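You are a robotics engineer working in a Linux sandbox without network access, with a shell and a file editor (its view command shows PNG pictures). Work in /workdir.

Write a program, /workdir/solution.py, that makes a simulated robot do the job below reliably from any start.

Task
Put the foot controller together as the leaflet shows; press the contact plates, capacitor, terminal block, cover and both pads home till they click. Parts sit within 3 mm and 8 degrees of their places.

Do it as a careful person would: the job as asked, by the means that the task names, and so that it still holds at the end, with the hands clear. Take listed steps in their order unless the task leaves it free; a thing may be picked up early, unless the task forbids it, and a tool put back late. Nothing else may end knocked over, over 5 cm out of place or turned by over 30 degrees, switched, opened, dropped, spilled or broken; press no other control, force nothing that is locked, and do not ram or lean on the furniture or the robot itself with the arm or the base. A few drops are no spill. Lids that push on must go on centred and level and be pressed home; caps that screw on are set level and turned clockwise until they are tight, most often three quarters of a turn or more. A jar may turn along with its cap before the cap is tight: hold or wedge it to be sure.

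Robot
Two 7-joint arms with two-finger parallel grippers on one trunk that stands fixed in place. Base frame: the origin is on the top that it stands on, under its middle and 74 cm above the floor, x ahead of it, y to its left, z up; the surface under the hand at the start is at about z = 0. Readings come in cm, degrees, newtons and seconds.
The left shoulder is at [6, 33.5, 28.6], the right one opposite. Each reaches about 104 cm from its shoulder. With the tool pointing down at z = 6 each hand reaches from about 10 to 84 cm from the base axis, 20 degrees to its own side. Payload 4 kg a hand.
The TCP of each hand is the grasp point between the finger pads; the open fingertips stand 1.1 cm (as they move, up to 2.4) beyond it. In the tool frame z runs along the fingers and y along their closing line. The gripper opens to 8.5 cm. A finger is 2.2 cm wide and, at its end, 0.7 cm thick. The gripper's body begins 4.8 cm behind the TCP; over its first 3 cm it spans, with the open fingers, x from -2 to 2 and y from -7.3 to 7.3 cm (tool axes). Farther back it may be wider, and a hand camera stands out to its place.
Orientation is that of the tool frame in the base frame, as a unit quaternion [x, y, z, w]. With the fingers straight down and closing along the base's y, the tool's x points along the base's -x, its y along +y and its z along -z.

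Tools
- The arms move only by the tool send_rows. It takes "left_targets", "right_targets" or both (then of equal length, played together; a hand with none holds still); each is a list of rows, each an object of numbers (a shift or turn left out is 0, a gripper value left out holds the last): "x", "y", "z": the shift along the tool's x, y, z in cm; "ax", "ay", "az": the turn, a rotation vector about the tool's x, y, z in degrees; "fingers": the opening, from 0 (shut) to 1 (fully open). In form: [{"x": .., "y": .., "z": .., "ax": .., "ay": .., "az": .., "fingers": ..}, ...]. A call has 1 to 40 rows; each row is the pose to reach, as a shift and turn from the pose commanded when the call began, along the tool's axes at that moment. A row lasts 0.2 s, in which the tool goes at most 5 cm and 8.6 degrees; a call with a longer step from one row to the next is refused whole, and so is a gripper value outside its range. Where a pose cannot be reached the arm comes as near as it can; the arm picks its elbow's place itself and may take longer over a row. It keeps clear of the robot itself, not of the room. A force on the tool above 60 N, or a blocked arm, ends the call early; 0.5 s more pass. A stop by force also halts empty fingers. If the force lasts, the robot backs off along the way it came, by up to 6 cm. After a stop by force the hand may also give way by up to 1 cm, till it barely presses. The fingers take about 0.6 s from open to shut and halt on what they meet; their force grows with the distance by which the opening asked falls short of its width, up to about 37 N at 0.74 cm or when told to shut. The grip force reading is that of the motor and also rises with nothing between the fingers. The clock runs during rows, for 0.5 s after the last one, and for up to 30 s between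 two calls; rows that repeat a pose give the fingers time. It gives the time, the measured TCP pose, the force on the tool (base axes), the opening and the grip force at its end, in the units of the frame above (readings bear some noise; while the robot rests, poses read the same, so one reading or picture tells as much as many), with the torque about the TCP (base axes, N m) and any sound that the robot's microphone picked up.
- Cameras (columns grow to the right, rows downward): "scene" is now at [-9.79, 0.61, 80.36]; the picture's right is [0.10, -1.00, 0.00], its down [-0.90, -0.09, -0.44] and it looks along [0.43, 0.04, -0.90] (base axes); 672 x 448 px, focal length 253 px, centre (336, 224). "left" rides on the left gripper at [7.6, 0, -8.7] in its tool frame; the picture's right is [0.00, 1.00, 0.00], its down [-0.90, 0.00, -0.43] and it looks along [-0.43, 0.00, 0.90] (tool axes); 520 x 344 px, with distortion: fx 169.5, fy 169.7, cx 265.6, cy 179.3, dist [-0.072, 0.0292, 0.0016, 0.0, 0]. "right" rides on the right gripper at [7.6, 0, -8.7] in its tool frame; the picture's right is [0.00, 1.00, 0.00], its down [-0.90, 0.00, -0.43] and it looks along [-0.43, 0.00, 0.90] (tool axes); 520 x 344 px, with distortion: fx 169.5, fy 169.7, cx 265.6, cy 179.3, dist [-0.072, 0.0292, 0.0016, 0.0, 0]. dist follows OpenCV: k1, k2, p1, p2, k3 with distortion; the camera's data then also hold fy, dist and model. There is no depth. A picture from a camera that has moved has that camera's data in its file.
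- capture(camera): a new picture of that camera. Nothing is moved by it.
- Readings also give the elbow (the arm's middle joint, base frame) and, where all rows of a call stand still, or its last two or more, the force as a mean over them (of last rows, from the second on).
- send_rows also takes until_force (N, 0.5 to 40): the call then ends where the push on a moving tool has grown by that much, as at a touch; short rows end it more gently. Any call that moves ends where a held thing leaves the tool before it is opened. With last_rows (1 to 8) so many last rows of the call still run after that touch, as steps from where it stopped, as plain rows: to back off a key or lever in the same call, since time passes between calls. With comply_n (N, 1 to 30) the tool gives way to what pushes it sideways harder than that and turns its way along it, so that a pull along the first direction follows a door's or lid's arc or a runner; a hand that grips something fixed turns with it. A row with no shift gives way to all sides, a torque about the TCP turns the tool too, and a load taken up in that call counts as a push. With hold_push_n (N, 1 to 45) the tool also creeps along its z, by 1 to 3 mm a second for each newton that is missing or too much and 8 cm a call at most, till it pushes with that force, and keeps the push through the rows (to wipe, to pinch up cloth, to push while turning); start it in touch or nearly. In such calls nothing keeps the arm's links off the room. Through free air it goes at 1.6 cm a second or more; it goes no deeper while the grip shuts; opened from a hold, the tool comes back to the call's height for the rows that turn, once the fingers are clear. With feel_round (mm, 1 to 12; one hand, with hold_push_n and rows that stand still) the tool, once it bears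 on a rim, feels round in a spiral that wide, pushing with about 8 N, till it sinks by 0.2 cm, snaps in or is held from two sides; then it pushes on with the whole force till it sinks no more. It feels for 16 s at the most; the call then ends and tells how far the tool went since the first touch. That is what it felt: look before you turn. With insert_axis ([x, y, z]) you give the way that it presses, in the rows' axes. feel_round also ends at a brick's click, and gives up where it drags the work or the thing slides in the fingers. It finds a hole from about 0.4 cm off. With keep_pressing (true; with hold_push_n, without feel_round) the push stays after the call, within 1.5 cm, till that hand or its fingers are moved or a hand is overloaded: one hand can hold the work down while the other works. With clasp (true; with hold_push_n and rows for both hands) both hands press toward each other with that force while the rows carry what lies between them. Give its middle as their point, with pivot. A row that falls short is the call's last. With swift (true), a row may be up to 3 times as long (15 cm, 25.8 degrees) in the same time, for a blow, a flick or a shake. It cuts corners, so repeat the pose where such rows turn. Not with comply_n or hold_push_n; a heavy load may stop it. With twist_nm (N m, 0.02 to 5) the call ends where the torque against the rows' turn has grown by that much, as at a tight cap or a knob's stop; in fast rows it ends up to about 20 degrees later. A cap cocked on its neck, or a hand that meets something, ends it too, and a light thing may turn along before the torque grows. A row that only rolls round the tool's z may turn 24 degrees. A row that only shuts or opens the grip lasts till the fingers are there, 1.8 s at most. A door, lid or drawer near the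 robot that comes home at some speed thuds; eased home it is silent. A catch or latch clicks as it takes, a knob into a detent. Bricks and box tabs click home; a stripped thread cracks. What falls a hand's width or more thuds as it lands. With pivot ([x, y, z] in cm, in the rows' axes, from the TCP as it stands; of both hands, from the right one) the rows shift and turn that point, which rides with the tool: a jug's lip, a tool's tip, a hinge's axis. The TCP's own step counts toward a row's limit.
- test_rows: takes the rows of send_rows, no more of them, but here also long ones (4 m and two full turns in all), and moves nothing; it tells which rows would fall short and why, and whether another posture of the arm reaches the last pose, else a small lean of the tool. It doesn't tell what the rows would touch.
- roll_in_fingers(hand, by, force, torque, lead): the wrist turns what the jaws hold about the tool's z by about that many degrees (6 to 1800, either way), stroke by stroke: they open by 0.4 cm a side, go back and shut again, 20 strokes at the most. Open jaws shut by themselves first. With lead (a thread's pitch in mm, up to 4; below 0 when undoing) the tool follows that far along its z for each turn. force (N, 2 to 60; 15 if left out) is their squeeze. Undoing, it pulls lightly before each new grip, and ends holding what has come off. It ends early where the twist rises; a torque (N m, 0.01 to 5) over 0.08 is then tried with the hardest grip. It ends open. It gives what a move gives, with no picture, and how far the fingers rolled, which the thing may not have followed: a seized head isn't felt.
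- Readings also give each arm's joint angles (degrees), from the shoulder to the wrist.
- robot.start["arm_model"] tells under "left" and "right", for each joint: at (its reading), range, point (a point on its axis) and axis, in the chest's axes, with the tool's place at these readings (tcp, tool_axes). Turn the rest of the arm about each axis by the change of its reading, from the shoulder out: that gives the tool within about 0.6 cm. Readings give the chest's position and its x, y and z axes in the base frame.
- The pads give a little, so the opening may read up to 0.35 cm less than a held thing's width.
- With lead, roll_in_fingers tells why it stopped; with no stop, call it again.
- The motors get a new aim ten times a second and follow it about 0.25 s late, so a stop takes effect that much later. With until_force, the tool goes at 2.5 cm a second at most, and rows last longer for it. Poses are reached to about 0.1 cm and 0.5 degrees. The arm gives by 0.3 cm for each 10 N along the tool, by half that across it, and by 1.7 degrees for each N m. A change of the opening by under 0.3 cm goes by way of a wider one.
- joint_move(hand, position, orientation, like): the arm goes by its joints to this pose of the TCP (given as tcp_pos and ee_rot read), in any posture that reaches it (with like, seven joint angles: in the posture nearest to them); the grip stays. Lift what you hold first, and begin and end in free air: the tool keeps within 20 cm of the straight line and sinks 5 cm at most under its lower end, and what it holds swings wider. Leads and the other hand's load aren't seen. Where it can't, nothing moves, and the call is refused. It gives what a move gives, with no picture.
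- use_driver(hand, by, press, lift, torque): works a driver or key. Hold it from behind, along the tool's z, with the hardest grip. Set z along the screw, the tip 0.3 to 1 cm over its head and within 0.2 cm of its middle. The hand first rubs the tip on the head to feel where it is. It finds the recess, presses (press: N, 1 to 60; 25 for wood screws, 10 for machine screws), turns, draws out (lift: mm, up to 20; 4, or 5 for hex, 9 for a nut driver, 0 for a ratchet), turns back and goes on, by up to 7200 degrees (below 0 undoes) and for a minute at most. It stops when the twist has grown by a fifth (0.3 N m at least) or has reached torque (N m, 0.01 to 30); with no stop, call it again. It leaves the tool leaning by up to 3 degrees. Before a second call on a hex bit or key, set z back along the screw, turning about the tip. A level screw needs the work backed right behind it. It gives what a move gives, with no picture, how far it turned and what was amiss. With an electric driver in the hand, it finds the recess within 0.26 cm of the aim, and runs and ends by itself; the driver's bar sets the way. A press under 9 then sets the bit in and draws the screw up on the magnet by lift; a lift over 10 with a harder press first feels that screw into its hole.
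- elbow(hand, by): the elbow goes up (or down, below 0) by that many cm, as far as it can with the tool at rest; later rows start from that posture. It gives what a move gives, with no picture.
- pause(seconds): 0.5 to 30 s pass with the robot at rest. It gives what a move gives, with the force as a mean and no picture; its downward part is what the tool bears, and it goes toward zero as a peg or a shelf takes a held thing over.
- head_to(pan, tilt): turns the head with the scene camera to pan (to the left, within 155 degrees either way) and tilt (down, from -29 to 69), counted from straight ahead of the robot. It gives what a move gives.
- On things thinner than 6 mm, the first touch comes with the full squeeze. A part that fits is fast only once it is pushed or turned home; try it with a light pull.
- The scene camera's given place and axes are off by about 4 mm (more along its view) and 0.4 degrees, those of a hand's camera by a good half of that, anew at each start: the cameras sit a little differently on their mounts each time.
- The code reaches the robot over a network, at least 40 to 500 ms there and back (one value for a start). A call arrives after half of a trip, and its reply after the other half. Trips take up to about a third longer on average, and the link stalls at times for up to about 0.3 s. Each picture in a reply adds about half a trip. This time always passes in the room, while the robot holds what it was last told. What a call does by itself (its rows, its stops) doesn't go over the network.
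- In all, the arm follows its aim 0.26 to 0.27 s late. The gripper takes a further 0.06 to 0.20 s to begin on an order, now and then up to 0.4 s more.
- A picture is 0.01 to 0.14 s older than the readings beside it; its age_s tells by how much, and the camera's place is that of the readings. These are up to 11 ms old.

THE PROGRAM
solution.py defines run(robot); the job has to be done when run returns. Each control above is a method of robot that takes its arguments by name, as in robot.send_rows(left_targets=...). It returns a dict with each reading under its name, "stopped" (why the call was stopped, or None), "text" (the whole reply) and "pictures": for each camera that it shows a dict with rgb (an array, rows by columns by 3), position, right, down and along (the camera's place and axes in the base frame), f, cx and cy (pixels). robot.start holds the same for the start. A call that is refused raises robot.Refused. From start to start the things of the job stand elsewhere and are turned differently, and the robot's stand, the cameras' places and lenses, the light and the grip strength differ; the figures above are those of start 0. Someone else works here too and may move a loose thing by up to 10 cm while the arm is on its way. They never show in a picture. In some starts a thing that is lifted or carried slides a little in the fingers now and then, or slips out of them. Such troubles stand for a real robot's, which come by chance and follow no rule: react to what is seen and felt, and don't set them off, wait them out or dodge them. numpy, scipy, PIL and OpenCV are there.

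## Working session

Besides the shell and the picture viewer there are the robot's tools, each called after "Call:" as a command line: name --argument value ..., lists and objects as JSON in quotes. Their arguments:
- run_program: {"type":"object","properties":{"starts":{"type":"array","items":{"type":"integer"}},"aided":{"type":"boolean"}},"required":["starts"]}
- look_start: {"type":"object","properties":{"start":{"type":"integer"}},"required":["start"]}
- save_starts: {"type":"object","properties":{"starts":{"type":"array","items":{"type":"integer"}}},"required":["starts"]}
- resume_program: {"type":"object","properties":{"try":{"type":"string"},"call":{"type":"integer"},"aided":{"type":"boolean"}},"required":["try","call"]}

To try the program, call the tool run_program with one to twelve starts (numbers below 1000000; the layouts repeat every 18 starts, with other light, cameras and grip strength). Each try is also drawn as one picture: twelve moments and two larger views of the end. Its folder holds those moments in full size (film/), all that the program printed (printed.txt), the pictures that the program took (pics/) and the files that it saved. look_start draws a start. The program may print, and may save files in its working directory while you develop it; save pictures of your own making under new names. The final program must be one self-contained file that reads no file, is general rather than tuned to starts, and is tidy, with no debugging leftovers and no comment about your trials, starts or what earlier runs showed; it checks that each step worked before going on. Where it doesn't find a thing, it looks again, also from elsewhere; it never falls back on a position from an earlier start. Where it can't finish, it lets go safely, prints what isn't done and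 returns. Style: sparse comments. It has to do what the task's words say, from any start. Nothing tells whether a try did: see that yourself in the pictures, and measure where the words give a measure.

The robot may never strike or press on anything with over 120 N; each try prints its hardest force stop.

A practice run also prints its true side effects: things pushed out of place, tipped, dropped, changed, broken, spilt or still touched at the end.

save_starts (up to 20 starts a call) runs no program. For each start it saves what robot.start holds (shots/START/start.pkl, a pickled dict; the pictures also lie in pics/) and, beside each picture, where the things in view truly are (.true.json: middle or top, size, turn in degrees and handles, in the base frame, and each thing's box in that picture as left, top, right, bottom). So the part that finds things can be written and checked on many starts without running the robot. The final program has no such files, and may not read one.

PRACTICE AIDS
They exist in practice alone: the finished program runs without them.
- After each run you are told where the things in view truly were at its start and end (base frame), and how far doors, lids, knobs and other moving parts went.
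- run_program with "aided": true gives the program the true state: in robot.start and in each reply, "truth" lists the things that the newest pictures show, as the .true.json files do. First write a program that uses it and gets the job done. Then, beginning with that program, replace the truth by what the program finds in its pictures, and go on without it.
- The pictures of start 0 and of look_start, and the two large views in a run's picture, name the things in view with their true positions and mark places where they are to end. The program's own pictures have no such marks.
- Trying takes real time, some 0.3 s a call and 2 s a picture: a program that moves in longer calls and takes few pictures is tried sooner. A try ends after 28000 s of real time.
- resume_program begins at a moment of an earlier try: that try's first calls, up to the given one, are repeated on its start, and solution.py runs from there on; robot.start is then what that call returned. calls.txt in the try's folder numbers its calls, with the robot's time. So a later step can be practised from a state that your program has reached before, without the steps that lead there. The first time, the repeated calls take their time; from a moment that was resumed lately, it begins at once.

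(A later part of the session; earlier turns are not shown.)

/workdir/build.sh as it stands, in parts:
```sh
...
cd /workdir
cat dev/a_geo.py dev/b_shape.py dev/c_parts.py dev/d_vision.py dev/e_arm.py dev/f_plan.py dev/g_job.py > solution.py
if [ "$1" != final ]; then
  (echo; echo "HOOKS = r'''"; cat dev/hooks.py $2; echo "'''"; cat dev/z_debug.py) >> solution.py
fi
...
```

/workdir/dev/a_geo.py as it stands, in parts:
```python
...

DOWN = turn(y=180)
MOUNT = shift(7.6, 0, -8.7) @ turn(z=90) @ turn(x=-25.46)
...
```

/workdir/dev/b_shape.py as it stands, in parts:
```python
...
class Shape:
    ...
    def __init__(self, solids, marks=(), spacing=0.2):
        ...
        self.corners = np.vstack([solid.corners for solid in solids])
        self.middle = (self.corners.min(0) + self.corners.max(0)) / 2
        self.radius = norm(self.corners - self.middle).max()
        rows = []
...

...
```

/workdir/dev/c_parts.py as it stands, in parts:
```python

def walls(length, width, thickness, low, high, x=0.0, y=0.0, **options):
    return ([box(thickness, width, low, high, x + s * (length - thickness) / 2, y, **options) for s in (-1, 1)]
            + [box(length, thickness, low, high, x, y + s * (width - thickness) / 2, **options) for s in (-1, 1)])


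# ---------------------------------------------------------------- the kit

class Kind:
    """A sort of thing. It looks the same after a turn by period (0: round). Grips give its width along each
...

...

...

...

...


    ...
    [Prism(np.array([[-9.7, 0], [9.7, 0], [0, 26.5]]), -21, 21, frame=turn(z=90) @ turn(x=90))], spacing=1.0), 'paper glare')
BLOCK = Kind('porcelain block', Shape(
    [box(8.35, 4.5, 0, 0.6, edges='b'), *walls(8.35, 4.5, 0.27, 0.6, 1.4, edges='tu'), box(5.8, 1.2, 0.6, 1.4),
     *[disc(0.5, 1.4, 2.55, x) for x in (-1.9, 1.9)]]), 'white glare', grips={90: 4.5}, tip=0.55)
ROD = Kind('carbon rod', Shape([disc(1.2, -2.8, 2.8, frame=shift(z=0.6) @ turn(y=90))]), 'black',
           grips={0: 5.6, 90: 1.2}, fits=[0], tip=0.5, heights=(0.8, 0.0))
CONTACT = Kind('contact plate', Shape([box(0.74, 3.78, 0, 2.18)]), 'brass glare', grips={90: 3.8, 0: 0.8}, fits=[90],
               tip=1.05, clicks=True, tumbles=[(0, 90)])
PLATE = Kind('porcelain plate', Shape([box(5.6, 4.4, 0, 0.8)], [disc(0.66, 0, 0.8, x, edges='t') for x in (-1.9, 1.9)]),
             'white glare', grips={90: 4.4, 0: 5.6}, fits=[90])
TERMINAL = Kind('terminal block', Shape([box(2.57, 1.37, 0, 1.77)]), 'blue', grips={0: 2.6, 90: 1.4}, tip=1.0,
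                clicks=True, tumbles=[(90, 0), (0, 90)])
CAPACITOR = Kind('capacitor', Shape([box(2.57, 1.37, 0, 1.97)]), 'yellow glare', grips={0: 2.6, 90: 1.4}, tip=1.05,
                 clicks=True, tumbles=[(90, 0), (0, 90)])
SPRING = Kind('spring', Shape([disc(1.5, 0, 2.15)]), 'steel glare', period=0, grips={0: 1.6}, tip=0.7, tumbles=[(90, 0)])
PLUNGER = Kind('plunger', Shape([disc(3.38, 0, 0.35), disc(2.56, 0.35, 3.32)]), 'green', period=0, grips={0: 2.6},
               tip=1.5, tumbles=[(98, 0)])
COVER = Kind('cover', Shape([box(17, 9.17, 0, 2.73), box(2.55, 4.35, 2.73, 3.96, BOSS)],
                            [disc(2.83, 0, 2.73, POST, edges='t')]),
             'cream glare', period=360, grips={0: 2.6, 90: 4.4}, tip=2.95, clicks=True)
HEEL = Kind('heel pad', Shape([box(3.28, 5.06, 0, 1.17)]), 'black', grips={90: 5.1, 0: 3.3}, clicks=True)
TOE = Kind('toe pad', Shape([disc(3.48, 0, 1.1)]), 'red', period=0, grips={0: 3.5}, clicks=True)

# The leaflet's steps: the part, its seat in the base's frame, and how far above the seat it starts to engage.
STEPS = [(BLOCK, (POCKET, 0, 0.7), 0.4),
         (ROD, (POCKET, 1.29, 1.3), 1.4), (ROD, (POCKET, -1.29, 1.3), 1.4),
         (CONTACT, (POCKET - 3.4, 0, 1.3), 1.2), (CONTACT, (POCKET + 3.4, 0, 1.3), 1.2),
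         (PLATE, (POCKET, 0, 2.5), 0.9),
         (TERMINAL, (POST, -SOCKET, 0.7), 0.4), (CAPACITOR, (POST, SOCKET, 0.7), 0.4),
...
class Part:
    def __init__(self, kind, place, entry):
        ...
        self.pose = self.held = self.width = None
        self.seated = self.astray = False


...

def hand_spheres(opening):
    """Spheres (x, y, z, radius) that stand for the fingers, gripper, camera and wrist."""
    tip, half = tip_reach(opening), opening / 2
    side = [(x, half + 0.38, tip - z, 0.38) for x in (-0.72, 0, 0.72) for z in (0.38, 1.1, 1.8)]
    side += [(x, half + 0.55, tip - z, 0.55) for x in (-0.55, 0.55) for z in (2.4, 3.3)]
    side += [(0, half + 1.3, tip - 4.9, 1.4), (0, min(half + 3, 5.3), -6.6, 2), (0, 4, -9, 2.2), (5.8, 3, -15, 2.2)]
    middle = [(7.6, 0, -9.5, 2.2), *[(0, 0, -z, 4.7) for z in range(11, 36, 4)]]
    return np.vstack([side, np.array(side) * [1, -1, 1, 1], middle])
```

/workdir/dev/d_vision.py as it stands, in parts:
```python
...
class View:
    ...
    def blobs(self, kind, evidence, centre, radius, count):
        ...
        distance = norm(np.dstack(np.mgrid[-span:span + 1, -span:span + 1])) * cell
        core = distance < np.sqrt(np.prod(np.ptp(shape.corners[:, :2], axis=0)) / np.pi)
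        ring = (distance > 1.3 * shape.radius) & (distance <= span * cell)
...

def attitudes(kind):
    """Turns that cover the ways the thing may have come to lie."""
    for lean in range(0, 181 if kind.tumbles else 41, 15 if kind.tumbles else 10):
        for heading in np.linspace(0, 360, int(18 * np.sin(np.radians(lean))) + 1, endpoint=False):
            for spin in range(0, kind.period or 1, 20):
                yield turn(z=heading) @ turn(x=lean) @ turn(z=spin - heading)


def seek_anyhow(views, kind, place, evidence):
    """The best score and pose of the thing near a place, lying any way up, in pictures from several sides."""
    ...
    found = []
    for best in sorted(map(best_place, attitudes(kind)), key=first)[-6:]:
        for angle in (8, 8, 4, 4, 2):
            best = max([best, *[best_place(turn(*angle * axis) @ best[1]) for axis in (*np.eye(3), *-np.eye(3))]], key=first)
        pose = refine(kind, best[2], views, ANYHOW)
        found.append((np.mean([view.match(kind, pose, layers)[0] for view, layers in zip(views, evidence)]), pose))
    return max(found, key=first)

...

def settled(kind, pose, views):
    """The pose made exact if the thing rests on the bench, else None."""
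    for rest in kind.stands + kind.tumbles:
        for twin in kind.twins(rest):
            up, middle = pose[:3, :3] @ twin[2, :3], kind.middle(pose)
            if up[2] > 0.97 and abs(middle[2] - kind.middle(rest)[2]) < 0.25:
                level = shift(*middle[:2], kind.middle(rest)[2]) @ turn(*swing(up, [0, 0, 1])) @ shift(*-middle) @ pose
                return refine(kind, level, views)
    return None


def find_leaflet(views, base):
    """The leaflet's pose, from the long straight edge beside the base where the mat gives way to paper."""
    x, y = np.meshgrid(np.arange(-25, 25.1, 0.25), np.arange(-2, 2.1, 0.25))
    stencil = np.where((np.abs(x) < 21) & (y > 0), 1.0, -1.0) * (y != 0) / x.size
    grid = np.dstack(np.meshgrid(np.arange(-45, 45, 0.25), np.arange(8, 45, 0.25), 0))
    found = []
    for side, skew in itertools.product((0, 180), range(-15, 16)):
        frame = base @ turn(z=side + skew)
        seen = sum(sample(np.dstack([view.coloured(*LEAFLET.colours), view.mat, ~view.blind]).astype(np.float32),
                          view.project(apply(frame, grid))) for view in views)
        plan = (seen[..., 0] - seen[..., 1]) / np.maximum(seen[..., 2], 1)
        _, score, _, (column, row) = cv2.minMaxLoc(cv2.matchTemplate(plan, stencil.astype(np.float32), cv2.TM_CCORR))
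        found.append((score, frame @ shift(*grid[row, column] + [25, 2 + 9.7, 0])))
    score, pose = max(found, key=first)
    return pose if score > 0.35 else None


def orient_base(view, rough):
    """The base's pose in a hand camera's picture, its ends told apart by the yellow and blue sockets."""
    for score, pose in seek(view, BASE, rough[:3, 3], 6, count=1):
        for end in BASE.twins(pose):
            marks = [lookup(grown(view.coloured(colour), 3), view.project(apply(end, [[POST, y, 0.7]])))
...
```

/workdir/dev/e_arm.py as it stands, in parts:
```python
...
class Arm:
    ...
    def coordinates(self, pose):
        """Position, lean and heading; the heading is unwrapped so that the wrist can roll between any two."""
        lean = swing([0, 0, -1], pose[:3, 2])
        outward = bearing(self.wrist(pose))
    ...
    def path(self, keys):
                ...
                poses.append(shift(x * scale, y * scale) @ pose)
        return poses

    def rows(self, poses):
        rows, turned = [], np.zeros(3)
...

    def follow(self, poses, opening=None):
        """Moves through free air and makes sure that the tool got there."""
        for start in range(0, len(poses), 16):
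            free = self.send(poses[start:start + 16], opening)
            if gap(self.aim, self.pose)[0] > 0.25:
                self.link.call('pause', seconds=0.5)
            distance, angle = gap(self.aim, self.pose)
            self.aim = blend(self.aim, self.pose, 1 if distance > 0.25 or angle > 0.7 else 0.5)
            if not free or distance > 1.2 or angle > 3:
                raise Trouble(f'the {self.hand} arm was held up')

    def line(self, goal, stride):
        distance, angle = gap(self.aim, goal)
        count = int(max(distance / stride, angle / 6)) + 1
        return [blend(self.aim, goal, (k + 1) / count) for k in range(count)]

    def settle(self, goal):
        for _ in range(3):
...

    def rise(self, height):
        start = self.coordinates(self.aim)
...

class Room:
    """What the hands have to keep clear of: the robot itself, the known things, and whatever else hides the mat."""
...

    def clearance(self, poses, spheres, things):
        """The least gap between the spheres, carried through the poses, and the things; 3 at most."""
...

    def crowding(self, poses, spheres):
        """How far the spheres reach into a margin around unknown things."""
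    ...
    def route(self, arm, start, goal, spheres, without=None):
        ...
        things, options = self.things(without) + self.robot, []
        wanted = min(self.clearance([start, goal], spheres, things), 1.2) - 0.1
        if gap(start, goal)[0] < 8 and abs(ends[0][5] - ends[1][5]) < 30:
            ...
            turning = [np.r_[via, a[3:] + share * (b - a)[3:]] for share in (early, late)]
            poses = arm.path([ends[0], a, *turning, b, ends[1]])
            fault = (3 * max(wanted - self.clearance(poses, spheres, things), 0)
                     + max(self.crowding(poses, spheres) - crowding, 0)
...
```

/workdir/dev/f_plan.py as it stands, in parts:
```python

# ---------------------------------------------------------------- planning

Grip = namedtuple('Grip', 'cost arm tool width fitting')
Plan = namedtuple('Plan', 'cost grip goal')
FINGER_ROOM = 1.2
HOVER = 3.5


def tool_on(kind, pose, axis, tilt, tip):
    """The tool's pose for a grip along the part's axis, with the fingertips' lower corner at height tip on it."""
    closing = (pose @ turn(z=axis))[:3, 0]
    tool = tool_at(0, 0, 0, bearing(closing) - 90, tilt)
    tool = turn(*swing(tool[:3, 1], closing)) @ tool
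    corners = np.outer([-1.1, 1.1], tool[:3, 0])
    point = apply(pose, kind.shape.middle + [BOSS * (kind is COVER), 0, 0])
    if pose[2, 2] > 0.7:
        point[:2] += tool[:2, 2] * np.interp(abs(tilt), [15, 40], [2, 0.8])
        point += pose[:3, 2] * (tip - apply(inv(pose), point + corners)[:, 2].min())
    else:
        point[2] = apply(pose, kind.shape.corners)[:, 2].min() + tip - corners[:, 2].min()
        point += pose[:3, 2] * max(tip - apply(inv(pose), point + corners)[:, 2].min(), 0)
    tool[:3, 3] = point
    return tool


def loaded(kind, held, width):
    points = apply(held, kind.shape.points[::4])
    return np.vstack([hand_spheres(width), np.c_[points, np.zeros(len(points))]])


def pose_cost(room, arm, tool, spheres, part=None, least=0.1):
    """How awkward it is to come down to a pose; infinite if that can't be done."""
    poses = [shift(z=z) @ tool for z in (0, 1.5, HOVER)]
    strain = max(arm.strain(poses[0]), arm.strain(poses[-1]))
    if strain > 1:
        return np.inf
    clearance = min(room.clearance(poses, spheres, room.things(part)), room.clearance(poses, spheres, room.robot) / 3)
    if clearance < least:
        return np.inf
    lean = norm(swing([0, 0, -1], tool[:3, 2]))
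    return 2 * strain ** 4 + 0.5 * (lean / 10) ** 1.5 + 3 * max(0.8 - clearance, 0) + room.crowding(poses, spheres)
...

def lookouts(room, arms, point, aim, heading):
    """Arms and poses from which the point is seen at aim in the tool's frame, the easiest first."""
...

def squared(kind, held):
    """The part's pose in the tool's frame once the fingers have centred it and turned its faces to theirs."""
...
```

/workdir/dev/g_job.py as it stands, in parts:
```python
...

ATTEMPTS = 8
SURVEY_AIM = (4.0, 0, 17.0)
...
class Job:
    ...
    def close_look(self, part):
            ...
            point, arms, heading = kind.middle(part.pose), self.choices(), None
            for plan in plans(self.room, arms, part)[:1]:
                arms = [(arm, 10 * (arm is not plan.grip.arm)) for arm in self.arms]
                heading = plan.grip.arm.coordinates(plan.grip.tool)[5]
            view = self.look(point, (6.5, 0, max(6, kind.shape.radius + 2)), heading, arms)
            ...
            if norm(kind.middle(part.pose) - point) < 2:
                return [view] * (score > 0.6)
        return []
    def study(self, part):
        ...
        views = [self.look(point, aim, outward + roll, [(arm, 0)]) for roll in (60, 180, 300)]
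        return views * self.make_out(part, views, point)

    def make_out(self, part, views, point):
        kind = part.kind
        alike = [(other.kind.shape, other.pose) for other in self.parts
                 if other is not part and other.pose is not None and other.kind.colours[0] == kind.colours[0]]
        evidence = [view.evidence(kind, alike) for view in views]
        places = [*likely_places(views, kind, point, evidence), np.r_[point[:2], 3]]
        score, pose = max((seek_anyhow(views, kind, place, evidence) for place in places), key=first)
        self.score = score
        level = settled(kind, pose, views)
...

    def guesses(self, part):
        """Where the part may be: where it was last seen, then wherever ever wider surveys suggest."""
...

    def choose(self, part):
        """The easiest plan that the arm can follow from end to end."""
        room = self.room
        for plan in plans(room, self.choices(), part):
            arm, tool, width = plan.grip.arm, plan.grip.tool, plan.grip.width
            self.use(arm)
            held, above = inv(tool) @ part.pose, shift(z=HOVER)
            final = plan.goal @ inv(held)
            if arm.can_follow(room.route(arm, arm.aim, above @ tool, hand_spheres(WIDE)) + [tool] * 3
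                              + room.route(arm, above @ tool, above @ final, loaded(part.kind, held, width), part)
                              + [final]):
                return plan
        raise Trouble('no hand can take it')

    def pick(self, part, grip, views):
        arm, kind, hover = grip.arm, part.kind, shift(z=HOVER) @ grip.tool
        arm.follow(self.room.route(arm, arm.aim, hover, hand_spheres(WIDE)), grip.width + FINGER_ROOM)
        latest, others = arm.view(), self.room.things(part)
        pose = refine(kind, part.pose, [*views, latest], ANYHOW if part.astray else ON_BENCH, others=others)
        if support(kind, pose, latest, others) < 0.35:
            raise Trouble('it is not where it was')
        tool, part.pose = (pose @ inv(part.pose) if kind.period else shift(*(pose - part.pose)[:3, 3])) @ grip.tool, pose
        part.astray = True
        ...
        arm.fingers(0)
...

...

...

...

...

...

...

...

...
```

```bash
cd /workdir && python3 - <<'EOF'
exec(open('dev/sub.py').read())
s=open('dev/c_parts.py').read()
a=s.index('class Kind:'); b=s.index('SIGNS = ')
s=s[:a]+'''# A way to pinch a part: the closing line, the width along it, half the size of what the pads may bear on,
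# and whether the fingers have room for it at the part's seat.
Pinch = namedtuple('Pinch', 'closing width extent fitting')


def faces(size, axes, fitting):
    return [Pinch(sign * np.eye(3)[i], size[i], np.divide(size, 2), axis in fitting)
            for i, axis in enumerate('xyz') if axis in axes for sign in (1, -1)]


def barrel(diameter, length, frame=np.eye(4), fitting=True):
    return [Pinch((frame @ turn(z=angle))[:3, 0], diameter, frame[:3, 2] * length / 2, fitting)
            for angle in range(0, 360, 15)]


class Kind:
    """A sort of thing. It looks the same after a turn by period (0: round) and, if it flips, upside down.
    It is pinched about the point hold; to fit it, with the fingertips at height tip on it."""

    def __init__(self, name, shape, colours, pinches=(), hold=None, tip=0.15, period=180, clicks=False, flips=True,
                 tumbles=(), heights=(0.0,)):
        self.name, self.shape, self.colours, self.period = name, shape, colours.split(), period
        self.pinches, self.hold, self.tip = pinches, shape.middle if hold is None else np.array(hold), tip
        self.clicks, self.flips = clicks, flips
        self.stands = [shift(z=height) for height in heights]
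        self.tumbles = [self.resting(turn(*tumble)) for tumble in tumbles]
        self.rests = [np.eye(4), *[twin for rest in self.tumbles for twin in self.twins(rest)], self.resting(turn(180))]

    def resting(self, pose):
        return shift(z=-apply(pose, self.shape.corners)[:, 2].min()) @ pose

    def twins(self, pose):
        return [pose @ turn(z=angle) for angle in range(0, 360, self.period or 15)]

    def rolled(self, pose, angle=180):
        return pose @ shift(*self.shape.middle) @ turn(angle) @ shift(*-self.shape.middle)

    def middle(self, pose):
        return apply(pose, self.shape.middle)


'''+s[b:]
a=s.index("BLOCK = Kind("); b=s.index("# The leaflet's steps")
s=s[:a]+'''BLOCK = Kind('porcelain block', Shape(
    [box(8.35, 4.5, 0, 0.6, edges='b'), *walls(8.35, 4.5, 0.27, 0.6, 1.4, edges='tu'), box(5.8, 1.2, 0.6, 1.4),
     *[disc(0.5, 1.4, 2.55, x) for x in (-1.9, 1.9)]]),
    'white glare', faces((8.4, 4.5, 1.4), 'y', 'y'), hold=(0, 0, 0.7), tip=0.55, flips=False)
ROD = Kind('carbon rod', Shape([disc(1.2, -2.8, 2.8, frame=shift(z=0.6) @ turn(y=90))]), 'black',
           faces((5.6, 1, 1), 'x', 'x') + barrel(1.2, 4, turn(y=90), False), tip=0.5, heights=(0.8, 0.0))
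CONTACT = Kind('contact plate', Shape([box(0.74, 3.78, 0, 2.18)]), 'brass glare', faces((0.8, 3.8, 2.2), 'xyz', 'y'),
               tip=1.05, clicks=True, tumbles=[(0, 90), (90, 0)])
PLATE = Kind('porcelain plate', Shape([box(5.6, 4.4, 0, 0.8)], [disc(0.66, 0, 0.8, x, edges='t') for x in (-1.9, 1.9)]),
             'white glare', faces((5.6, 4.4, 0.8), 'xyz', 'y'))
TERMINAL = Kind('terminal block', Shape([box(2.57, 1.37, 0, 1.77)]), 'blue', faces((2.6, 1.4, 1.8), 'xyz', 'xy'),
                tip=1.0, clicks=True, tumbles=[(90, 0), (0, 90)])
CAPACITOR = Kind('capacitor', Shape([box(2.57, 1.37, 0, 1.97)]), 'yellow glare', faces((2.6, 1.4, 2), 'xyz', 'xy'),
                 tip=1.05, clicks=True, tumbles=[(90, 0), (0, 90)])
SPRING = Kind('spring', Shape([disc(1.5, 0, 2.15)]), 'steel glare', barrel(1.6, 2.2) + faces((1.2, 1.2, 2.2), 'z', ''),
              tip=0.7, period=0, tumbles=[(90, 0)])
PLUNGER = Kind('plunger', Shape([disc(3.38, 0, 0.35), disc(2.56, 0.35, 3.32)]), 'green',
               barrel(2.6, 3.3) + faces((2, 2, 3.4), 'z', ''), tip=1.5, period=0, flips=False, tumbles=[(98, 0)])
COVER = Kind('cover', Shape([box(17, 9.17, 0, 2.73), box(2.55, 4.35, 2.73, 3.96, BOSS)],
                            [disc(2.83, 0, 2.73, POST, edges='t')]), 'cream glare', faces((2.6, 4.4, 1.2), 'xy', 'xy'),
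             hold=(BOSS, 0, 3.35), tip=2.95, period=360, clicks=True, flips=False)
HEEL = Kind('heel pad', Shape([box(3.28, 5.06, 0, 1.17)]), 'black', faces((3.3, 5.1, 1.2), 'xyz', 'xy'), clicks=True,
            tumbles=[(0, 90)])
TOE = Kind('toe pad', Shape([disc(3.48, 0, 1.1)]), 'red', barrel(3.5, 1.1) + faces((2.6, 2.6, 1.2), 'z', ''), period=0,
           clicks=True, tumbles=[(90, 0)])

'''+s[b:]
s=s.replace("self.seated = self.astray = False","self.seated = self.astray = self.fallen = False")
s=s.replace('''def hand_spheres(opening):
    """Spheres (x, y, z, radius) that stand for the fingers, gripper, camera and wrist."""
    tip, half = tip_reach(opening), opening / 2
    side = [(x, half + 0.38, tip - z, 0.38) for x in (-0.72, 0, 0.72) for z in (0.38, 1.1, 1.8)]
    side += [(x, half + 0.55, tip - z, 0.55) for x in (-0.55, 0.55) for z in (2.4, 3.3)]
''','''def hand_spheres(opening):
    """Spheres (x, y, z, radius) that stand for the fingers, gripper, camera and wrist."""
    tip, half = tip_reach(opening), opening / 2
    side = [(x, half + 0.38, tip - z, 0.38) for x in (-0.72, 0, 0.72) for z in (0.38, 1.1, 1.8)]
    side += [(x, half + y, tip - 0.15, 0.15) for x in (-0.95, 0.95) for y in (0.15, 0.6)]
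    side += [(x, half + 0.55, tip - z, 0.55) for x in (-0.55, 0.55) for z in (2.4, 3.3)]
''')
open('dev/c_parts.py','w').write(s)

s=open('dev/e_arm.py').read()
a=s.index("    def clearance("); b=s.index("    def crowding(")
s=s[:a]+s[b:]
s=s.replace("self.clearance(","clearance(")
s=s.replace('''class Room:''','''def gaps(centres, radii, things):
    """The gap between each sphere and the things; 3 at most."""
    least, radii = np.full(centres.shape[:-1], 3.0), np.broadcast_to(radii, centres.shape[:-1])
    for shape, pose in things:
        local = apply(inv(pose), centres)
        near = (np.abs(local - shape.middle) - shape.size / 2).max(-1) < radii + least
        if near.any():
            least[near] = np.minimum(least[near], shape.distance(local[near]) - radii[near])
    return least


def clearance(poses, spheres, things):
    return gaps(np.array([apply(pose, spheres[:, :3]) for pose in poses]), spheres[:, 3], things).min()


class Room:''')
a=s.index("    def follow("); b=s.index("    def rise(")
s=s[:a]+'''    def follow(self, poses, opening=None):
        """Moves through free air and makes sure that the tool got there."""
        for stretch in np.array_split(poses, len(poses) // 30 + 1):
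            free = self.send(stretch, opening)
            if gap(self.aim, self.pose)[0] > 0.45:
                self.link.call('pause', seconds=0.5)
            distance, angle = gap(self.aim, self.pose)
            self.aim = self.pose
            if not free or distance > 1.2 or angle > 3:
                raise Trouble(f'the {self.hand} arm was held up')

    def probe(self, start, goal, force, stride=0.25):
        """Moves by way of start to the goal till the push has grown by force; tells whether it met something."""
        shares = np.linspace(0, 1, min(int(gap(start, goal)[0] / stride) + 2, 40))
        return not self.send([blend(start, goal, share) for share in shares], until_force=force)

'''+s[b:]
s=s.replace('''        return poses

    def rows(''','''        return poses

    def rows(''')
s=s.replace('''            poses = arm.path([ends[0], a, *turning, b, ends[1]])
''','''            easing = [ends[1] + share * (b - ends[1]) for share in (0.5, 0.15, 0)]
            poses = arm.path([ends[0], a, *turning, b, *easing]) or [goal]
''')
open('dev/e_arm.py','w').write(s)
sub('b_shape',"        self.middle = (self.corners.min(0) + self.corners.max(0)) / 2\n","        self.size = np.ptp(self.corners, axis=0)\n        self.middle = self.corners.min(0) + self.size / 2\n")
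sub('b_shape',"[seen]\n\n\n\ndef walls","[seen]\n\n\ndef walls")
sub('d_vision',"np.prod(np.ptp(shape.corners[:, :2], axis=0))","np.prod(shape.size[:2])")

s=open('dev/f_plan.py').read()
a=s.index("def lookouts("); b=s.index("def squared(")
open('dev/f_plan.py','w').write('''

# ---------------------------------------------------------------- planning

Grip = namedtuple('Grip', 'cost tool pinch opening fitting')
Plan = namedtuple('Plan', 'cost arm grip goal')
FINGER_ROOM = 1.2
HOVER = 3.5


def approach(tool, distance=HOVER):
    """The pose from which the open fingers come down to the tool's without moving along their closing line."""
    way = UP - tool[2, 1] * tool[:3, 1]
    return shift(*distance * way / norm(way)) @ tool


def tool_across(closing, tilt):
    tool = tool_at(0, 0, 0, bearing(closing) - 90, tilt)
    return turn(*swing(tool[:3, 1], closing)) @ tool


def lean_cost(tool):
    lean = norm(swing(-UP, tool[:3, 2]))
    return 0.5 * (lean / 10) ** 1.5 if tool[2, 2] < -0.33 else np.inf


def pose_cost(room, arm, tool, spheres, part=None, least=0.08):
    """How awkward it is to come down to a pose; infinite if that can't be done."""
    poses = [approach(tool, distance) for distance in (0, 0.7, 1.8, HOVER)]
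    strain = max(arm.strain(poses[0]), arm.strain(poses[-1]))
    if strain > 1:
        return np.inf
    space = min(clearance(poses, spheres, room.things(part)), clearance(poses, spheres, room.robot) / 3)
    if space < least:
        return np.inf
    return 2 * strain ** 4 + lean_cost(tool) + 3 * max(0.8 - space, 0) + 2 * room.crowding(poses, spheres)


def fitting_grips(part):
    """Grips with which the part can go straight to its seat."""
    kind, pose = part.kind, part.pose
    for pinch, tilt in itertools.product(kind.pinches, range(-56, 57, 8)):
        closing = pose[:3, :3] @ pinch.closing
        if pinch.fitting and abs(closing[2]) < 0.45:
            tool = inv(pose) @ tool_across(closing, tilt)
            if tool[2, 2] < -0.9:
                tool[:3, 3] = *(kind.hold + 1.7 * tool[:3, 2])[:2], kind.tip + 1.1 * abs(tool[2, 0])
                narrow = 0.3 * (pinch.width < 1.9 * max(pinch.extent[:2]) and kind is not COVER)
                yield Grip(narrow, pose @ tool @ shift(z=-tip_reach(pinch.width)), pinch, pinch.width + FINGER_ROOM, True)


def landings(kind, held):
    """Costs and attitudes in which the part, held so, can be put on the bench. Upright is best."""
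    for rest in kind.rests:
        tool = rest @ inv(held)
        if abs(tool[2, 1]) < 0.15 and tool[2, 2] < -0.33:
            yield 20 * (1 - rest[2, 2]), rest


def moving_grips(room, part):
    """Grips, as deep as there is room for, with which the part can be moved to the open mat and turned up there."""
    kind, pose, things = part.kind, part.pose, room.things(part)
    lattice = np.mgrid[-1:1:5j, -1:1:5j, -1:1:5j].reshape(3, -1).T
    offsets = np.mgrid[-1.8:1.9:0.3, 0:1, -1.3:1.6:0.14].reshape(3, -1).T
    for pinch, tilt in itertools.product(kind.pinches, range(-60, 61, 10)):
        closing = pose[:3, :3] @ pinch.closing
        if abs(closing[2]) > 0.75:
            continue
        reach = tip_reach(pinch.width)
        tool = shift(*apply(pose, kind.hold)) @ tool_across(closing, tilt) @ shift(z=-reach)
        held = inv(tool) @ pose
        face = apply(held, kind.hold + lattice * pinch.extent) - offsets[:, None]
        bite = np.minimum(1.1 - np.abs(face[..., 0]), reach - face[..., 2]).max(1)
        snug = hand_spheres(pinch.width + 0.3)
        own = apply(inv(held), snug[:, :3] + offsets[:, None])
        firm = (bite > 0.3) & (gaps(own, snug[:, 3], [(kind.shape, np.eye(4))]).min(1) > 0.08)
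        found = []
        for extra in (FINGER_ROOM, 0.6):
            spheres = hand_spheres(pinch.width + extra)
            centres = apply(tool, spheres[:, :3] + offsets[firm, None])
            space = np.minimum(gaps(centres, spheres[:, 3], things), centres[..., 2] - spheres[:, 3]).min(1)
            for penalty, rest in landings(kind, held):
                spare = (apply(rest, own[firm])[..., 2] - snug[:, 3]).min(1)
                costs = (10 * (0.8 - bite[firm]).clip(0) + 8 * (0.3 - space).clip(0) + 8 * (0.1 - spare).clip(0)
                         + 0.5 * np.abs(offsets[firm, 0]) - 3 * extra + penalty + lean_cost(rest @ inv(held)))
                found += [(cost, offset, extra) for cost, offset, free in
                          zip(costs, offsets[firm], (space > 0.1) & (spare > -0.25)) if free]
        for cost, offset, extra in sorted(found, key=first)[:1]:
            yield Grip(cost + 8, tool @ shift(*offset), pinch, pinch.width + extra, False)


def goals(room, arm, part, held, width, fitting):
    """Costs and poses at which the held part can be set down: on its seat or else on the mat."""
    if fitting:
        spheres = hand_spheres(width + 0.8)
        poses = [(0, pose) for pose in part.kind.twins(room.base @ part.place)]
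    else:
        spheres = loaded(part.kind, held, width + FINGER_ROOM)
        poses = [(penalty, flat(*spot[:2], yaw) @ rest) for spot in room.free_spots(part)
                 for penalty, rest in landings(part.kind, held) for yaw in range(0, 360, 30)
                 if lowest(rest @ inv(held), hand_spheres(width)) > -0.5]
    rated = [(penalty + pose_cost(room, arm, shift(z=0.7) @ pose @ inv(held), spheres, part), pose) for penalty, pose in poses]
    return sorted((pair for pair in rated if np.isfinite(pair[0])), key=first)


def plans(room, arms, part, grips):
    """Ways to take the part and set it down, the easiest first. Each arm comes with a cost for using it."""
    takes, found = [], []
    for grip in grips:
        spheres = hand_spheres(grip.opening)
        if lowest(grip.tool, spheres) > 0.05:
            takes += [(grip.cost + bias + pose_cost(room, arm, grip.tool, spheres, part), arm, grip) for arm, bias in arms]
    for cost, arm, grip in sorted(takes, key=first):
        if cost == np.inf or len(found) >= 12 and (not grip.fitting or cost > min(found, key=first).cost - 1):
            break
        found += [Plan(cost + more * (1 if grip.fitting else 0.3), arm, grip, goal) for more, goal in
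                  goals(room, arm, part, inv(grip.tool) @ part.pose, grip.pinch.width, grip.fitting)[:1]]
    return sorted(found, key=first)


def all_plans(room, arms, part):
    direct = plans(room, arms, part, fitting_grips(part))
    yield from (plan for plan in direct if plan.cost < 8)
    yield from sorted([plan for plan in direct if plan.cost >= 8] + plans(room, arms, part, moving_grips(room, part)), key=first)


def loaded(kind, held, width):
    points = apply(held, kind.shape.points[::4])
    return np.vstack([hand_spheres(width), np.c_[points, np.zeros(len(points))]])


'''+s[a:b]+'''def squared(kind, pinch, held):
    """The part's pose in the tool's frame once the fingers have centred it and turned its faces to theirs."""
    x, _, z = hold = apply(held, kind.hold)
    return shift(x, 0, z) @ turn(*swing(held[:3, :3] @ pinch.closing, [0, 1, 0])) @ shift(*-hold) @ held
''')
sub('a_geo',"DOWN = turn","UP = np.array([0.0, 0.0, 1.0])\nDOWN = turn")
sub('e_arm',"swing([0, 0, -1], pose","swing(-UP, pose")

s=open('dev/d_vision.py').read()
a=s.index("def attitudes("); b=s.index("def seek_anyhow(")
s=s[:a]+'''def attitudes(kind):
    """Turns that cover the ways the thing may have come to lie."""
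    for lean in range(0, 91 if kind.flips else 181, 15) if kind.tumbles or kind is PLATE else range(0, 41, 10):
        for heading in np.linspace(0, 360, int(18 * np.sin(np.radians(lean))) + 1, endpoint=False):
            for spin in range(0, kind.period or 1, 20):
                yield turn(z=heading) @ turn(x=lean) @ turn(z=spin - heading)


'''+s[b:]
s=s.replace("key=first)[-6:]","key=first)[-4:]")
a=s.index("def settled("); b=s.index("def find_leaflet(")
s=s[:a]+'''def settled(kind, pose, views):
    """The pose, made exact if the thing rests on the bench."""
    middle = kind.middle(pose)
    rest = max(kind.rests, key=lambda rest: pose[2, :3] @ rest[2, :3])
    up = pose[:3, :3] @ rest[2, :3]
    for stand in kind.stands:
        height = kind.middle(stand @ rest)[2]
        if up[2] > (0.993 if kind.period else 0.98) and abs(middle[2] - height) < 0.2:
            return refine(kind, shift(*middle[:2], height) @ turn(*swing(up, UP)) @ shift(*-middle) @ pose, views)
    return pose


def make_out(views, kind, guess, alike):
    """The score and pose of a thing that may have fallen. Of poses that look the same, it takes the one that is
    the least turned from the guess, or has toppled away from it."""
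    evidence, point = [view.evidence(kind, alike) for view in views], kind.middle(guess)
    best = rated(views, kind, guess, evidence)
    for place in [*likely_places(views, kind, point, evidence), np.r_[point[:2], 3]]:
        if best[0] < 0.85:
            best = max(best, seek_anyhow(views, kind, place, evidence), key=first)
    score, pose = best
    away = (kind.middle(pose) - point) * [1, 1, 0]
    if kind is ROD:
        pose = kind.rolled(pose, bearing([pose[2, 2], -pose[2, 1]]))
    elif kind.flips and pose[:3, 2] @ (guess[:3, 2] + 0.4 * away / max(norm(away), 1)) < 0:
        pose = kind.rolled(pose)
    if not kind.period and abs(pose[2, 2]) < 0.95:
        pose = pose @ turn(z=bearing(pose[2]))
    return score, settled(kind, pose, views)


'''+s[b:]
s=s.replace('''        pose = refine(kind, best[2], views, ANYHOW)
        found.append((np.mean([view.match(kind, pose, layers)[0] for view, layers in zip(views, evidence)]), pose))
''','''        found.append(rated(views, kind, best[2], evidence))
''').replace('''def seek_anyhow(''','''def rated(views, kind, pose, evidence):
    pose = refine(kind, pose, views, ANYHOW)
    return np.mean([view.match(kind, pose, layers)[0] for view, layers in zip(views, evidence)]), pose


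def seek_anyhow(''')
open('dev/d_vision.py','w').write(s)

s=open('dev/g_job.py').read()
s=s.replace('''            for plan in plans(self.room, arms, part)[:1]:
                arms = [(arm, 10 * (arm is not plan.grip.arm)) for arm in self.arms]
                heading = plan.grip.arm.coordinates(plan.grip.tool)[5]''','''            for plan in plans(self.room, arms, part, fitting_grips(part))[:1]:
                arms = [(arm, 10 * (arm is not plan.arm)) for arm in self.arms]
                heading = plan.arm.coordinates(plan.grip.tool)[5]''')
a=s.index("        return views * self.make_out"); b=s.index("    def guesses(")
s=s[:a]+'''        alike = [(other.kind.shape, other.pose) for other in self.parts
                 if other is not part and other.pose is not None and other.kind.colours[0] == kind.colours[0]]
        score, part.pose = make_out(views, kind, part.pose, alike)
        return views if score > 0.5 else []

'''+s[b:]
s=s.replace("return [view] * (score > 0.6)","return [view] if score > 0.6 else []")
a=s.index("    def choose("); b=s.index("    def release(")
s=s[:a]+'''    def choose(self, part):
        """The easiest plan that the arm can follow from end to end, unlike those that have missed the part."""
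        room = self.room
        for plan in all_plans(room, self.choices(), part):
            _, arm, (_, tool, pinch, _, _), goal = plan
            if any(np.less(gap(tool, miss), (1, 20)).all() for miss in part.misses):
                continue
            self.use(arm)
            held = inv(tool) @ part.pose
            final = goal @ inv(held)
            if arm.can_follow(room.route(arm, arm.aim, approach(tool), hand_spheres(WIDE)) + [tool] * 3 + room.route(
                    arm, approach(tool), approach(final), loaded(part.kind, held, pinch.width), part) + [final]):
                return plan
        part.misses.clear()
        raise Trouble('no hand can take it')

    def pick(self, part, grip, views):
        arm, kind, others = self.arm, part.kind, self.room.things(part)
        arm.follow(self.room.route(arm, arm.aim, approach(grip.tool), hand_spheres(WIDE)), grip.opening)
        latest = arm.view()
        pose = part.pose if part.astray else refine(kind, part.pose, [*views, latest], others=others)
        if support(kind, pose, latest, others) < (0.15 if part.astray else 0.35):
            raise Trouble('it is not where it was')
        tool, part.pose, part.astray = pose @ inv(part.pose) @ grip.tool, pose, True
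        part.misses.append(tool)
        if arm.probe(approach(tool, HOVER - 0.5), tool, 6, 0.5) and gap(arm.pose, tool)[0] > 0.35:
            raise Trouble('the fingers met something')
        arm.aim = arm.pose
        arm.fingers(0)
        if abs(arm.opening - grip.pinch.width) > 0.35:
            raise Trouble('the fingers missed it')
        part.held, part.width = squared(kind, grip.pinch, inv(arm.pose) @ pose), arm.opening
        part.misses.clear()

    def holds(self, part):
        return part.held is not None and abs(self.arm.opening - part.width) < 0.3

    def carry(self, part, goal, height):
        arm, hover = self.arm, shift(z=height) @ goal @ inv(part.held)
        lift = [shift(z=z) @ arm.aim for z in (0.3, 1.0, 2.2)]
        arm.follow(lift + self.room.route(arm, lift[-1], hover, loaded(part.kind, part.held, part.width), part))
        if not self.holds(part):
            raise Trouble('it slipped out')

    def check_slide(self, part):
        """Sees how far the part has slid down in the fingers."""
        view, pose = self.arm.view(), self.arm.pose @ part.held
        slid = (pose - refine(part.kind, pose, [view], SLIDING))[2, 3]
        if slid > 0.2:
            part.held = inv(self.arm.pose) @ shift(z=0.05 - slid) @ pose

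    def insert(self, part, seat):
        """Lowers the part onto its seat, trying a little to each side where it catches."""
        arm, kind, catches = self.arm, part.kind, self.link.catches
        for count, nudge in enumerate(NUDGES):
            tool = seat @ inv(part.held)
            target = shift(*apply(turn(z=arm.coordinates(tool)[5]), [*nudge, 0])) @ tool
            above = shift(z=part.entry + 0.4) @ target
            arm.probe(above, shift(z=-1) @ target, 10 if kind.clicks else 3)
            short = (arm.pose - tool)[2, 3]
            if not self.holds(part):
                raise Trouble('it slipped out')
            if self.link.catches > catches or short < (0.2 if kind.clicks else min(part.entry / 2, 0.55)):
                return
            arm.send([shift(z=max(part.entry - short, 0) + 0.4) @ arm.aim])
            if count == 1:
                self.check_slide(part)
        raise Trouble('it does not go in')

    def set_down(self, part, goal):
        self.carry(part, goal, 1.2)
        tool = goal @ inv(part.held)
        self.arm.probe(shift(z=1) @ tool, shift(z=-1) @ tool, 3)
        self.release(part, goal)

'''+s[b:]
s=s.replace('''apply(part.pose, [BOSS * (part.kind is COVER), 0, part.kind.shape.corners[:, 2].max() + tip_reach(0)])''','''apply(part.pose, [*part.kind.hold[:2], part.kind.shape.size[2] + tip_reach(0)])''')
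s=s.replace('''        arm.follow(room.route(arm, arm.aim, shift(z=2) @ hover, spheres), 0)
        arm.settle(hover)
        arm.probe(shift(z=-3) @ hover, 18)
''','''        arm.fingers(0)
        arm.follow(room.route(arm, arm.aim, hover, spheres))
        arm.probe(hover, shift(z=-3) @ hover, 16)
''')
s=s.replace('''    def secure(self, part):
        """Presses on the parts with a catch, the latest first, till all their catches hold."""
        fitted = self.parts[:self.parts.index(part) + 1]
        clicking = [each for each in fitted if each.kind.clicks]
        for each in reversed(clicking):
            if self.link.catches < len(clicking):
                self.press(each)
            if each.kind in (COVER, HEEL):
                break
        if self.link.catches < len(clicking):
            raise Trouble('a catch does not hold')
''','''    def clicking(self, part):
        """The parts with a catch, up to this one."""
        return [each for each in self.parts[:self.parts.index(part) + 1] if each.kind.clicks]

    def secure(self, part):
        """Presses on the parts with a catch that lie open, the latest first, till all the catches hold."""
        clicking = self.clicking(part)
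        for each in reversed(clicking):
            if self.link.catches < len(clicking):
                self.press(each)
            if each.kind in (COVER, HEEL):
                break
        if self.link.catches < len(clicking):
            if part.fallen and part.kind.flips and part.kind.clicks:
                part.pose = part.kind.rolled(part.pose)
            raise Trouble('it does not click')
''')
s=s.replace('''        if not seen or norm(kind.middle(pose) - kind.middle(seat)) > 0.35 or norm(swing(pose[:3, 2], seat[:3, 2])) > 12:
            raise Trouble('it does not sit in its place')
''','''        if not seen or not self.in_place(part, pose, 0.35):
            raise Trouble('it does not sit in its place')

    def in_place(self, part, pose, tolerance):
        kind, seat = part.kind, self.room.base @ part.place
        axis = 0 if kind is ROD else 2
        return norm(kind.middle(pose) - kind.middle(seat)) < tolerance and abs(pose[:3, axis] @ seat[:3, axis]) > 0.98

    def fell_home(self, part):
        """Whether the part already sits in its place, or in that of its twin, which then takes the other."""
        if part.kind.clicks:
            return self.link.catches >= len(self.clicking(part))
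        for twin in self.parts:
            if twin.kind is part.kind and not twin.seated and part.entry > 0.5 and self.in_place(twin, part.pose, 0.25):
                part.place, twin.place = twin.place, part.place
                return True
        return False
''')
a=s.index("    def fit("); b=s.index("    def assemble(")
s=s[:a]+'''    def fit(self, part):
        views = self.locate(part)
        if not self.fell_home(part):
            _, _, grip, goal = self.choose(part)
            self.pick(part, grip, views)
            if not grip.fitting:
                return self.set_down(part, goal)
            self.carry(part, goal, part.entry + 0.8)
            self.insert(part, goal)
            self.release(part, goal)
            self.secure(part)
            if not part.kind.clicks:
                self.inspect(part)
        part.pose, part.seated = self.room.base @ part.place, True

    def let_go(self, part):
        """Frees the hand: what it still holds is set down on the mat."""
        arm = self.arm
        self.link.call('pause', seconds=1)
        if self.holds(part):
            with suppress(Trouble):
                for _, goal in goals(self.room, arm, part, part.held, part.width, False)[:1]:
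                    return self.set_down(part, goal)
        if self.holds(part):
            with suppress(Trouble):
                arm.probe(arm.aim, shift(z=-arm.aim[2, 3]) @ arm.aim, 3)
        if part.held is not None:
            pose = arm.pose @ part.held
            part.pose, part.fallen = shift(z=min(2 - part.kind.middle(pose)[2], 0)) @ pose, True
        self.release(part, part.pose)

'''+s[b:]
s=s.replace("ATTEMPTS = 8","ATTEMPTS = 12")
open('dev/g_job.py','w').write(s)
sub('c_parts',"self.fallen = False\n","self.fallen = False\n        self.misses = []\n")
sub('hooks',"{s.score:.2f}","{G.score:.2f}")
sub('hooks',"f'{r.grip.arm.hand} cost {r.cost:.1f} w {r.grip.width} fit {r.grip.fitting} lean {norm(swing([0,0,-1],r.grip.tool[:3,2])):.0f}'","f'{r.arm.hand} cost {r.cost:.1f} w {r.grip.pinch.width} fit {r.grip.fitting} lean {norm(swing(-UP,r.grip.tool[:3,2])):.0f} to {norm(swing(-UP,(r.goal@inv(p.pose)@r.grip.tool)[:3,2])):.0f} up {r.goal[2,2]:.0f}'")
sub('hooks',"lambda s,r,goal,*a:f'{r} {G","lambda s,r,st,goal,*a:f'{r} {G")
sub('hooks',"trace(Job,'carry',lambda","trace(Job,'carry',lambda *a:''); trace(Job,'check_slide',lambda")
open('dev/hooks.py','a').write('''_mo=make_out
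def make_out(*a):
    r=_mo(*a); G.score=r[0]; return r
''')
EOF
./build.sh; cat > tmp/t17.py <<'EOF'
exec(open('dev/off.py').read())
import re,os
cases=[]
for d in sorted(glob.glob('runs/'+sys.argv[1])):
    fresh=False
    for l in open(d+'/log.txt'):
        if 'DROP' in l or 'slipped' in l: fresh=True
        m=re.search(r'study .* (True|False) \S+ v(\d+)',l)
        if m and fresh: cases.append((d,int(m[2]))); fresh=m[1]=='False'
jobs={}
for d,n in cases:
    if d not in jobs:
        job,allv,vs=survey_job(d); D=pickle.load(open(glob.glob(d+'/v013*')[0],'rb'))
        for p,q in zip(job.parts,D['poses']): p.pose=q
        job.room.carve(allv); jobs[d]=job
    job=jobs[d]; vs=[load(glob.glob(f'{d}/v{m:03d}_*')[0]) for m in (n-2,n-1,n)]; D=vs[-1].D
    for p,q in zip(job.parts,D['poses']): p.pose=q
    part=job.parts[D['index']]; k=part.kind
    if len(sys.argv)>2 and not any(w in k.name for w in sys.argv[2:]): continue
    cf=f'tmp/mo_{d[5:]}_{n}.pk'; t0=time.time()
    if os.path.exists(cf): score,pose=pickle.load(open(cf,'rb'))
    else:
        alike=[(o.kind.shape,o.pose) for o in job.parts if o is not part and o.pose is not None and o.kind.colours[0]==k.colours[0]]
        score,pose=make_out(vs,k,part.pose,alike); pickle.dump((score,pose),open(cf,'wb'))
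    t1=time.time(); part.pose=pose; ts=[t for v in vs for t in v.D['truth'] if t['name']==TN[k.name]]
    t=min(ts,key=lambda t:norm(k.middle(pose)-t['centre'])) if ts else dict(centre=[0,0,0],tilt=0)
    pl=next(all_plans(job.room,[(a,0) for a in job.arms],part),None); s='NOPLAN'
    if pl: g=pl.grip; s=f'{pl.arm.hand[0]} c{pl.cost:.0f} w{g.pinch.width} o{g.opening-g.pinch.width:.1f} {"fit" if g.fitting else "relay"} {norm(swing(-UP,g.tool[:3,2])):.0f}>{norm(swing(-UP,(pl.goal@inv(pose)@g.tool)[:3,2])):.0f} up{pl.goal[2,2]:.0f}'
    print(d[5:],n,k.name[:9],f's{score:.2f} e{norm(k.middle(pose)-t["centre"]):.2f} L{norm(swing(UP,pose[:3,2])):.0f}/{t["tilt"]}',s,f't{t1-t0:.0f}+{time.time()-t1:.0f}',flush=True)
EOF
(python3 tmp/t17.py '016_start[27]' > tmp/o1.txt 2>&1 &) ; python3 tmp/t17.py '016_start[16]*' > tmp/o2.txt 2>&1; sleep 20; cat tmp/o1.txt tmp/o2.txt
```

```text
1409 solution.py
Traceback (most recent call last):
  File "/workdir/tmp/t17.py", line 24, in <module>
    score,pose=make_out(vs,k,part.pose,alike); pickle.dump((score,pose),open(cf,'wb'))
               ^^^^^^^^
NameError: name 'make_out' is not defined
Traceback (most recent call last):
  File "/workdir/tmp/t17.py", line 24, in <module>
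    score,pose=make_out(vs,k,part.pose,alike); pickle.dump((score,pose),open(cf,'wb'))
               ^^^^^^^^
NameError: name 'make_out' is not definedTraceback (most recent call last):
  File "<stdin>", line 138, in <module>
  File "<string>", line 2, in sub
AssertionError: ('/workdir/dev/b_shape.py', '[seen]\n\n\n\ndef walls')
```

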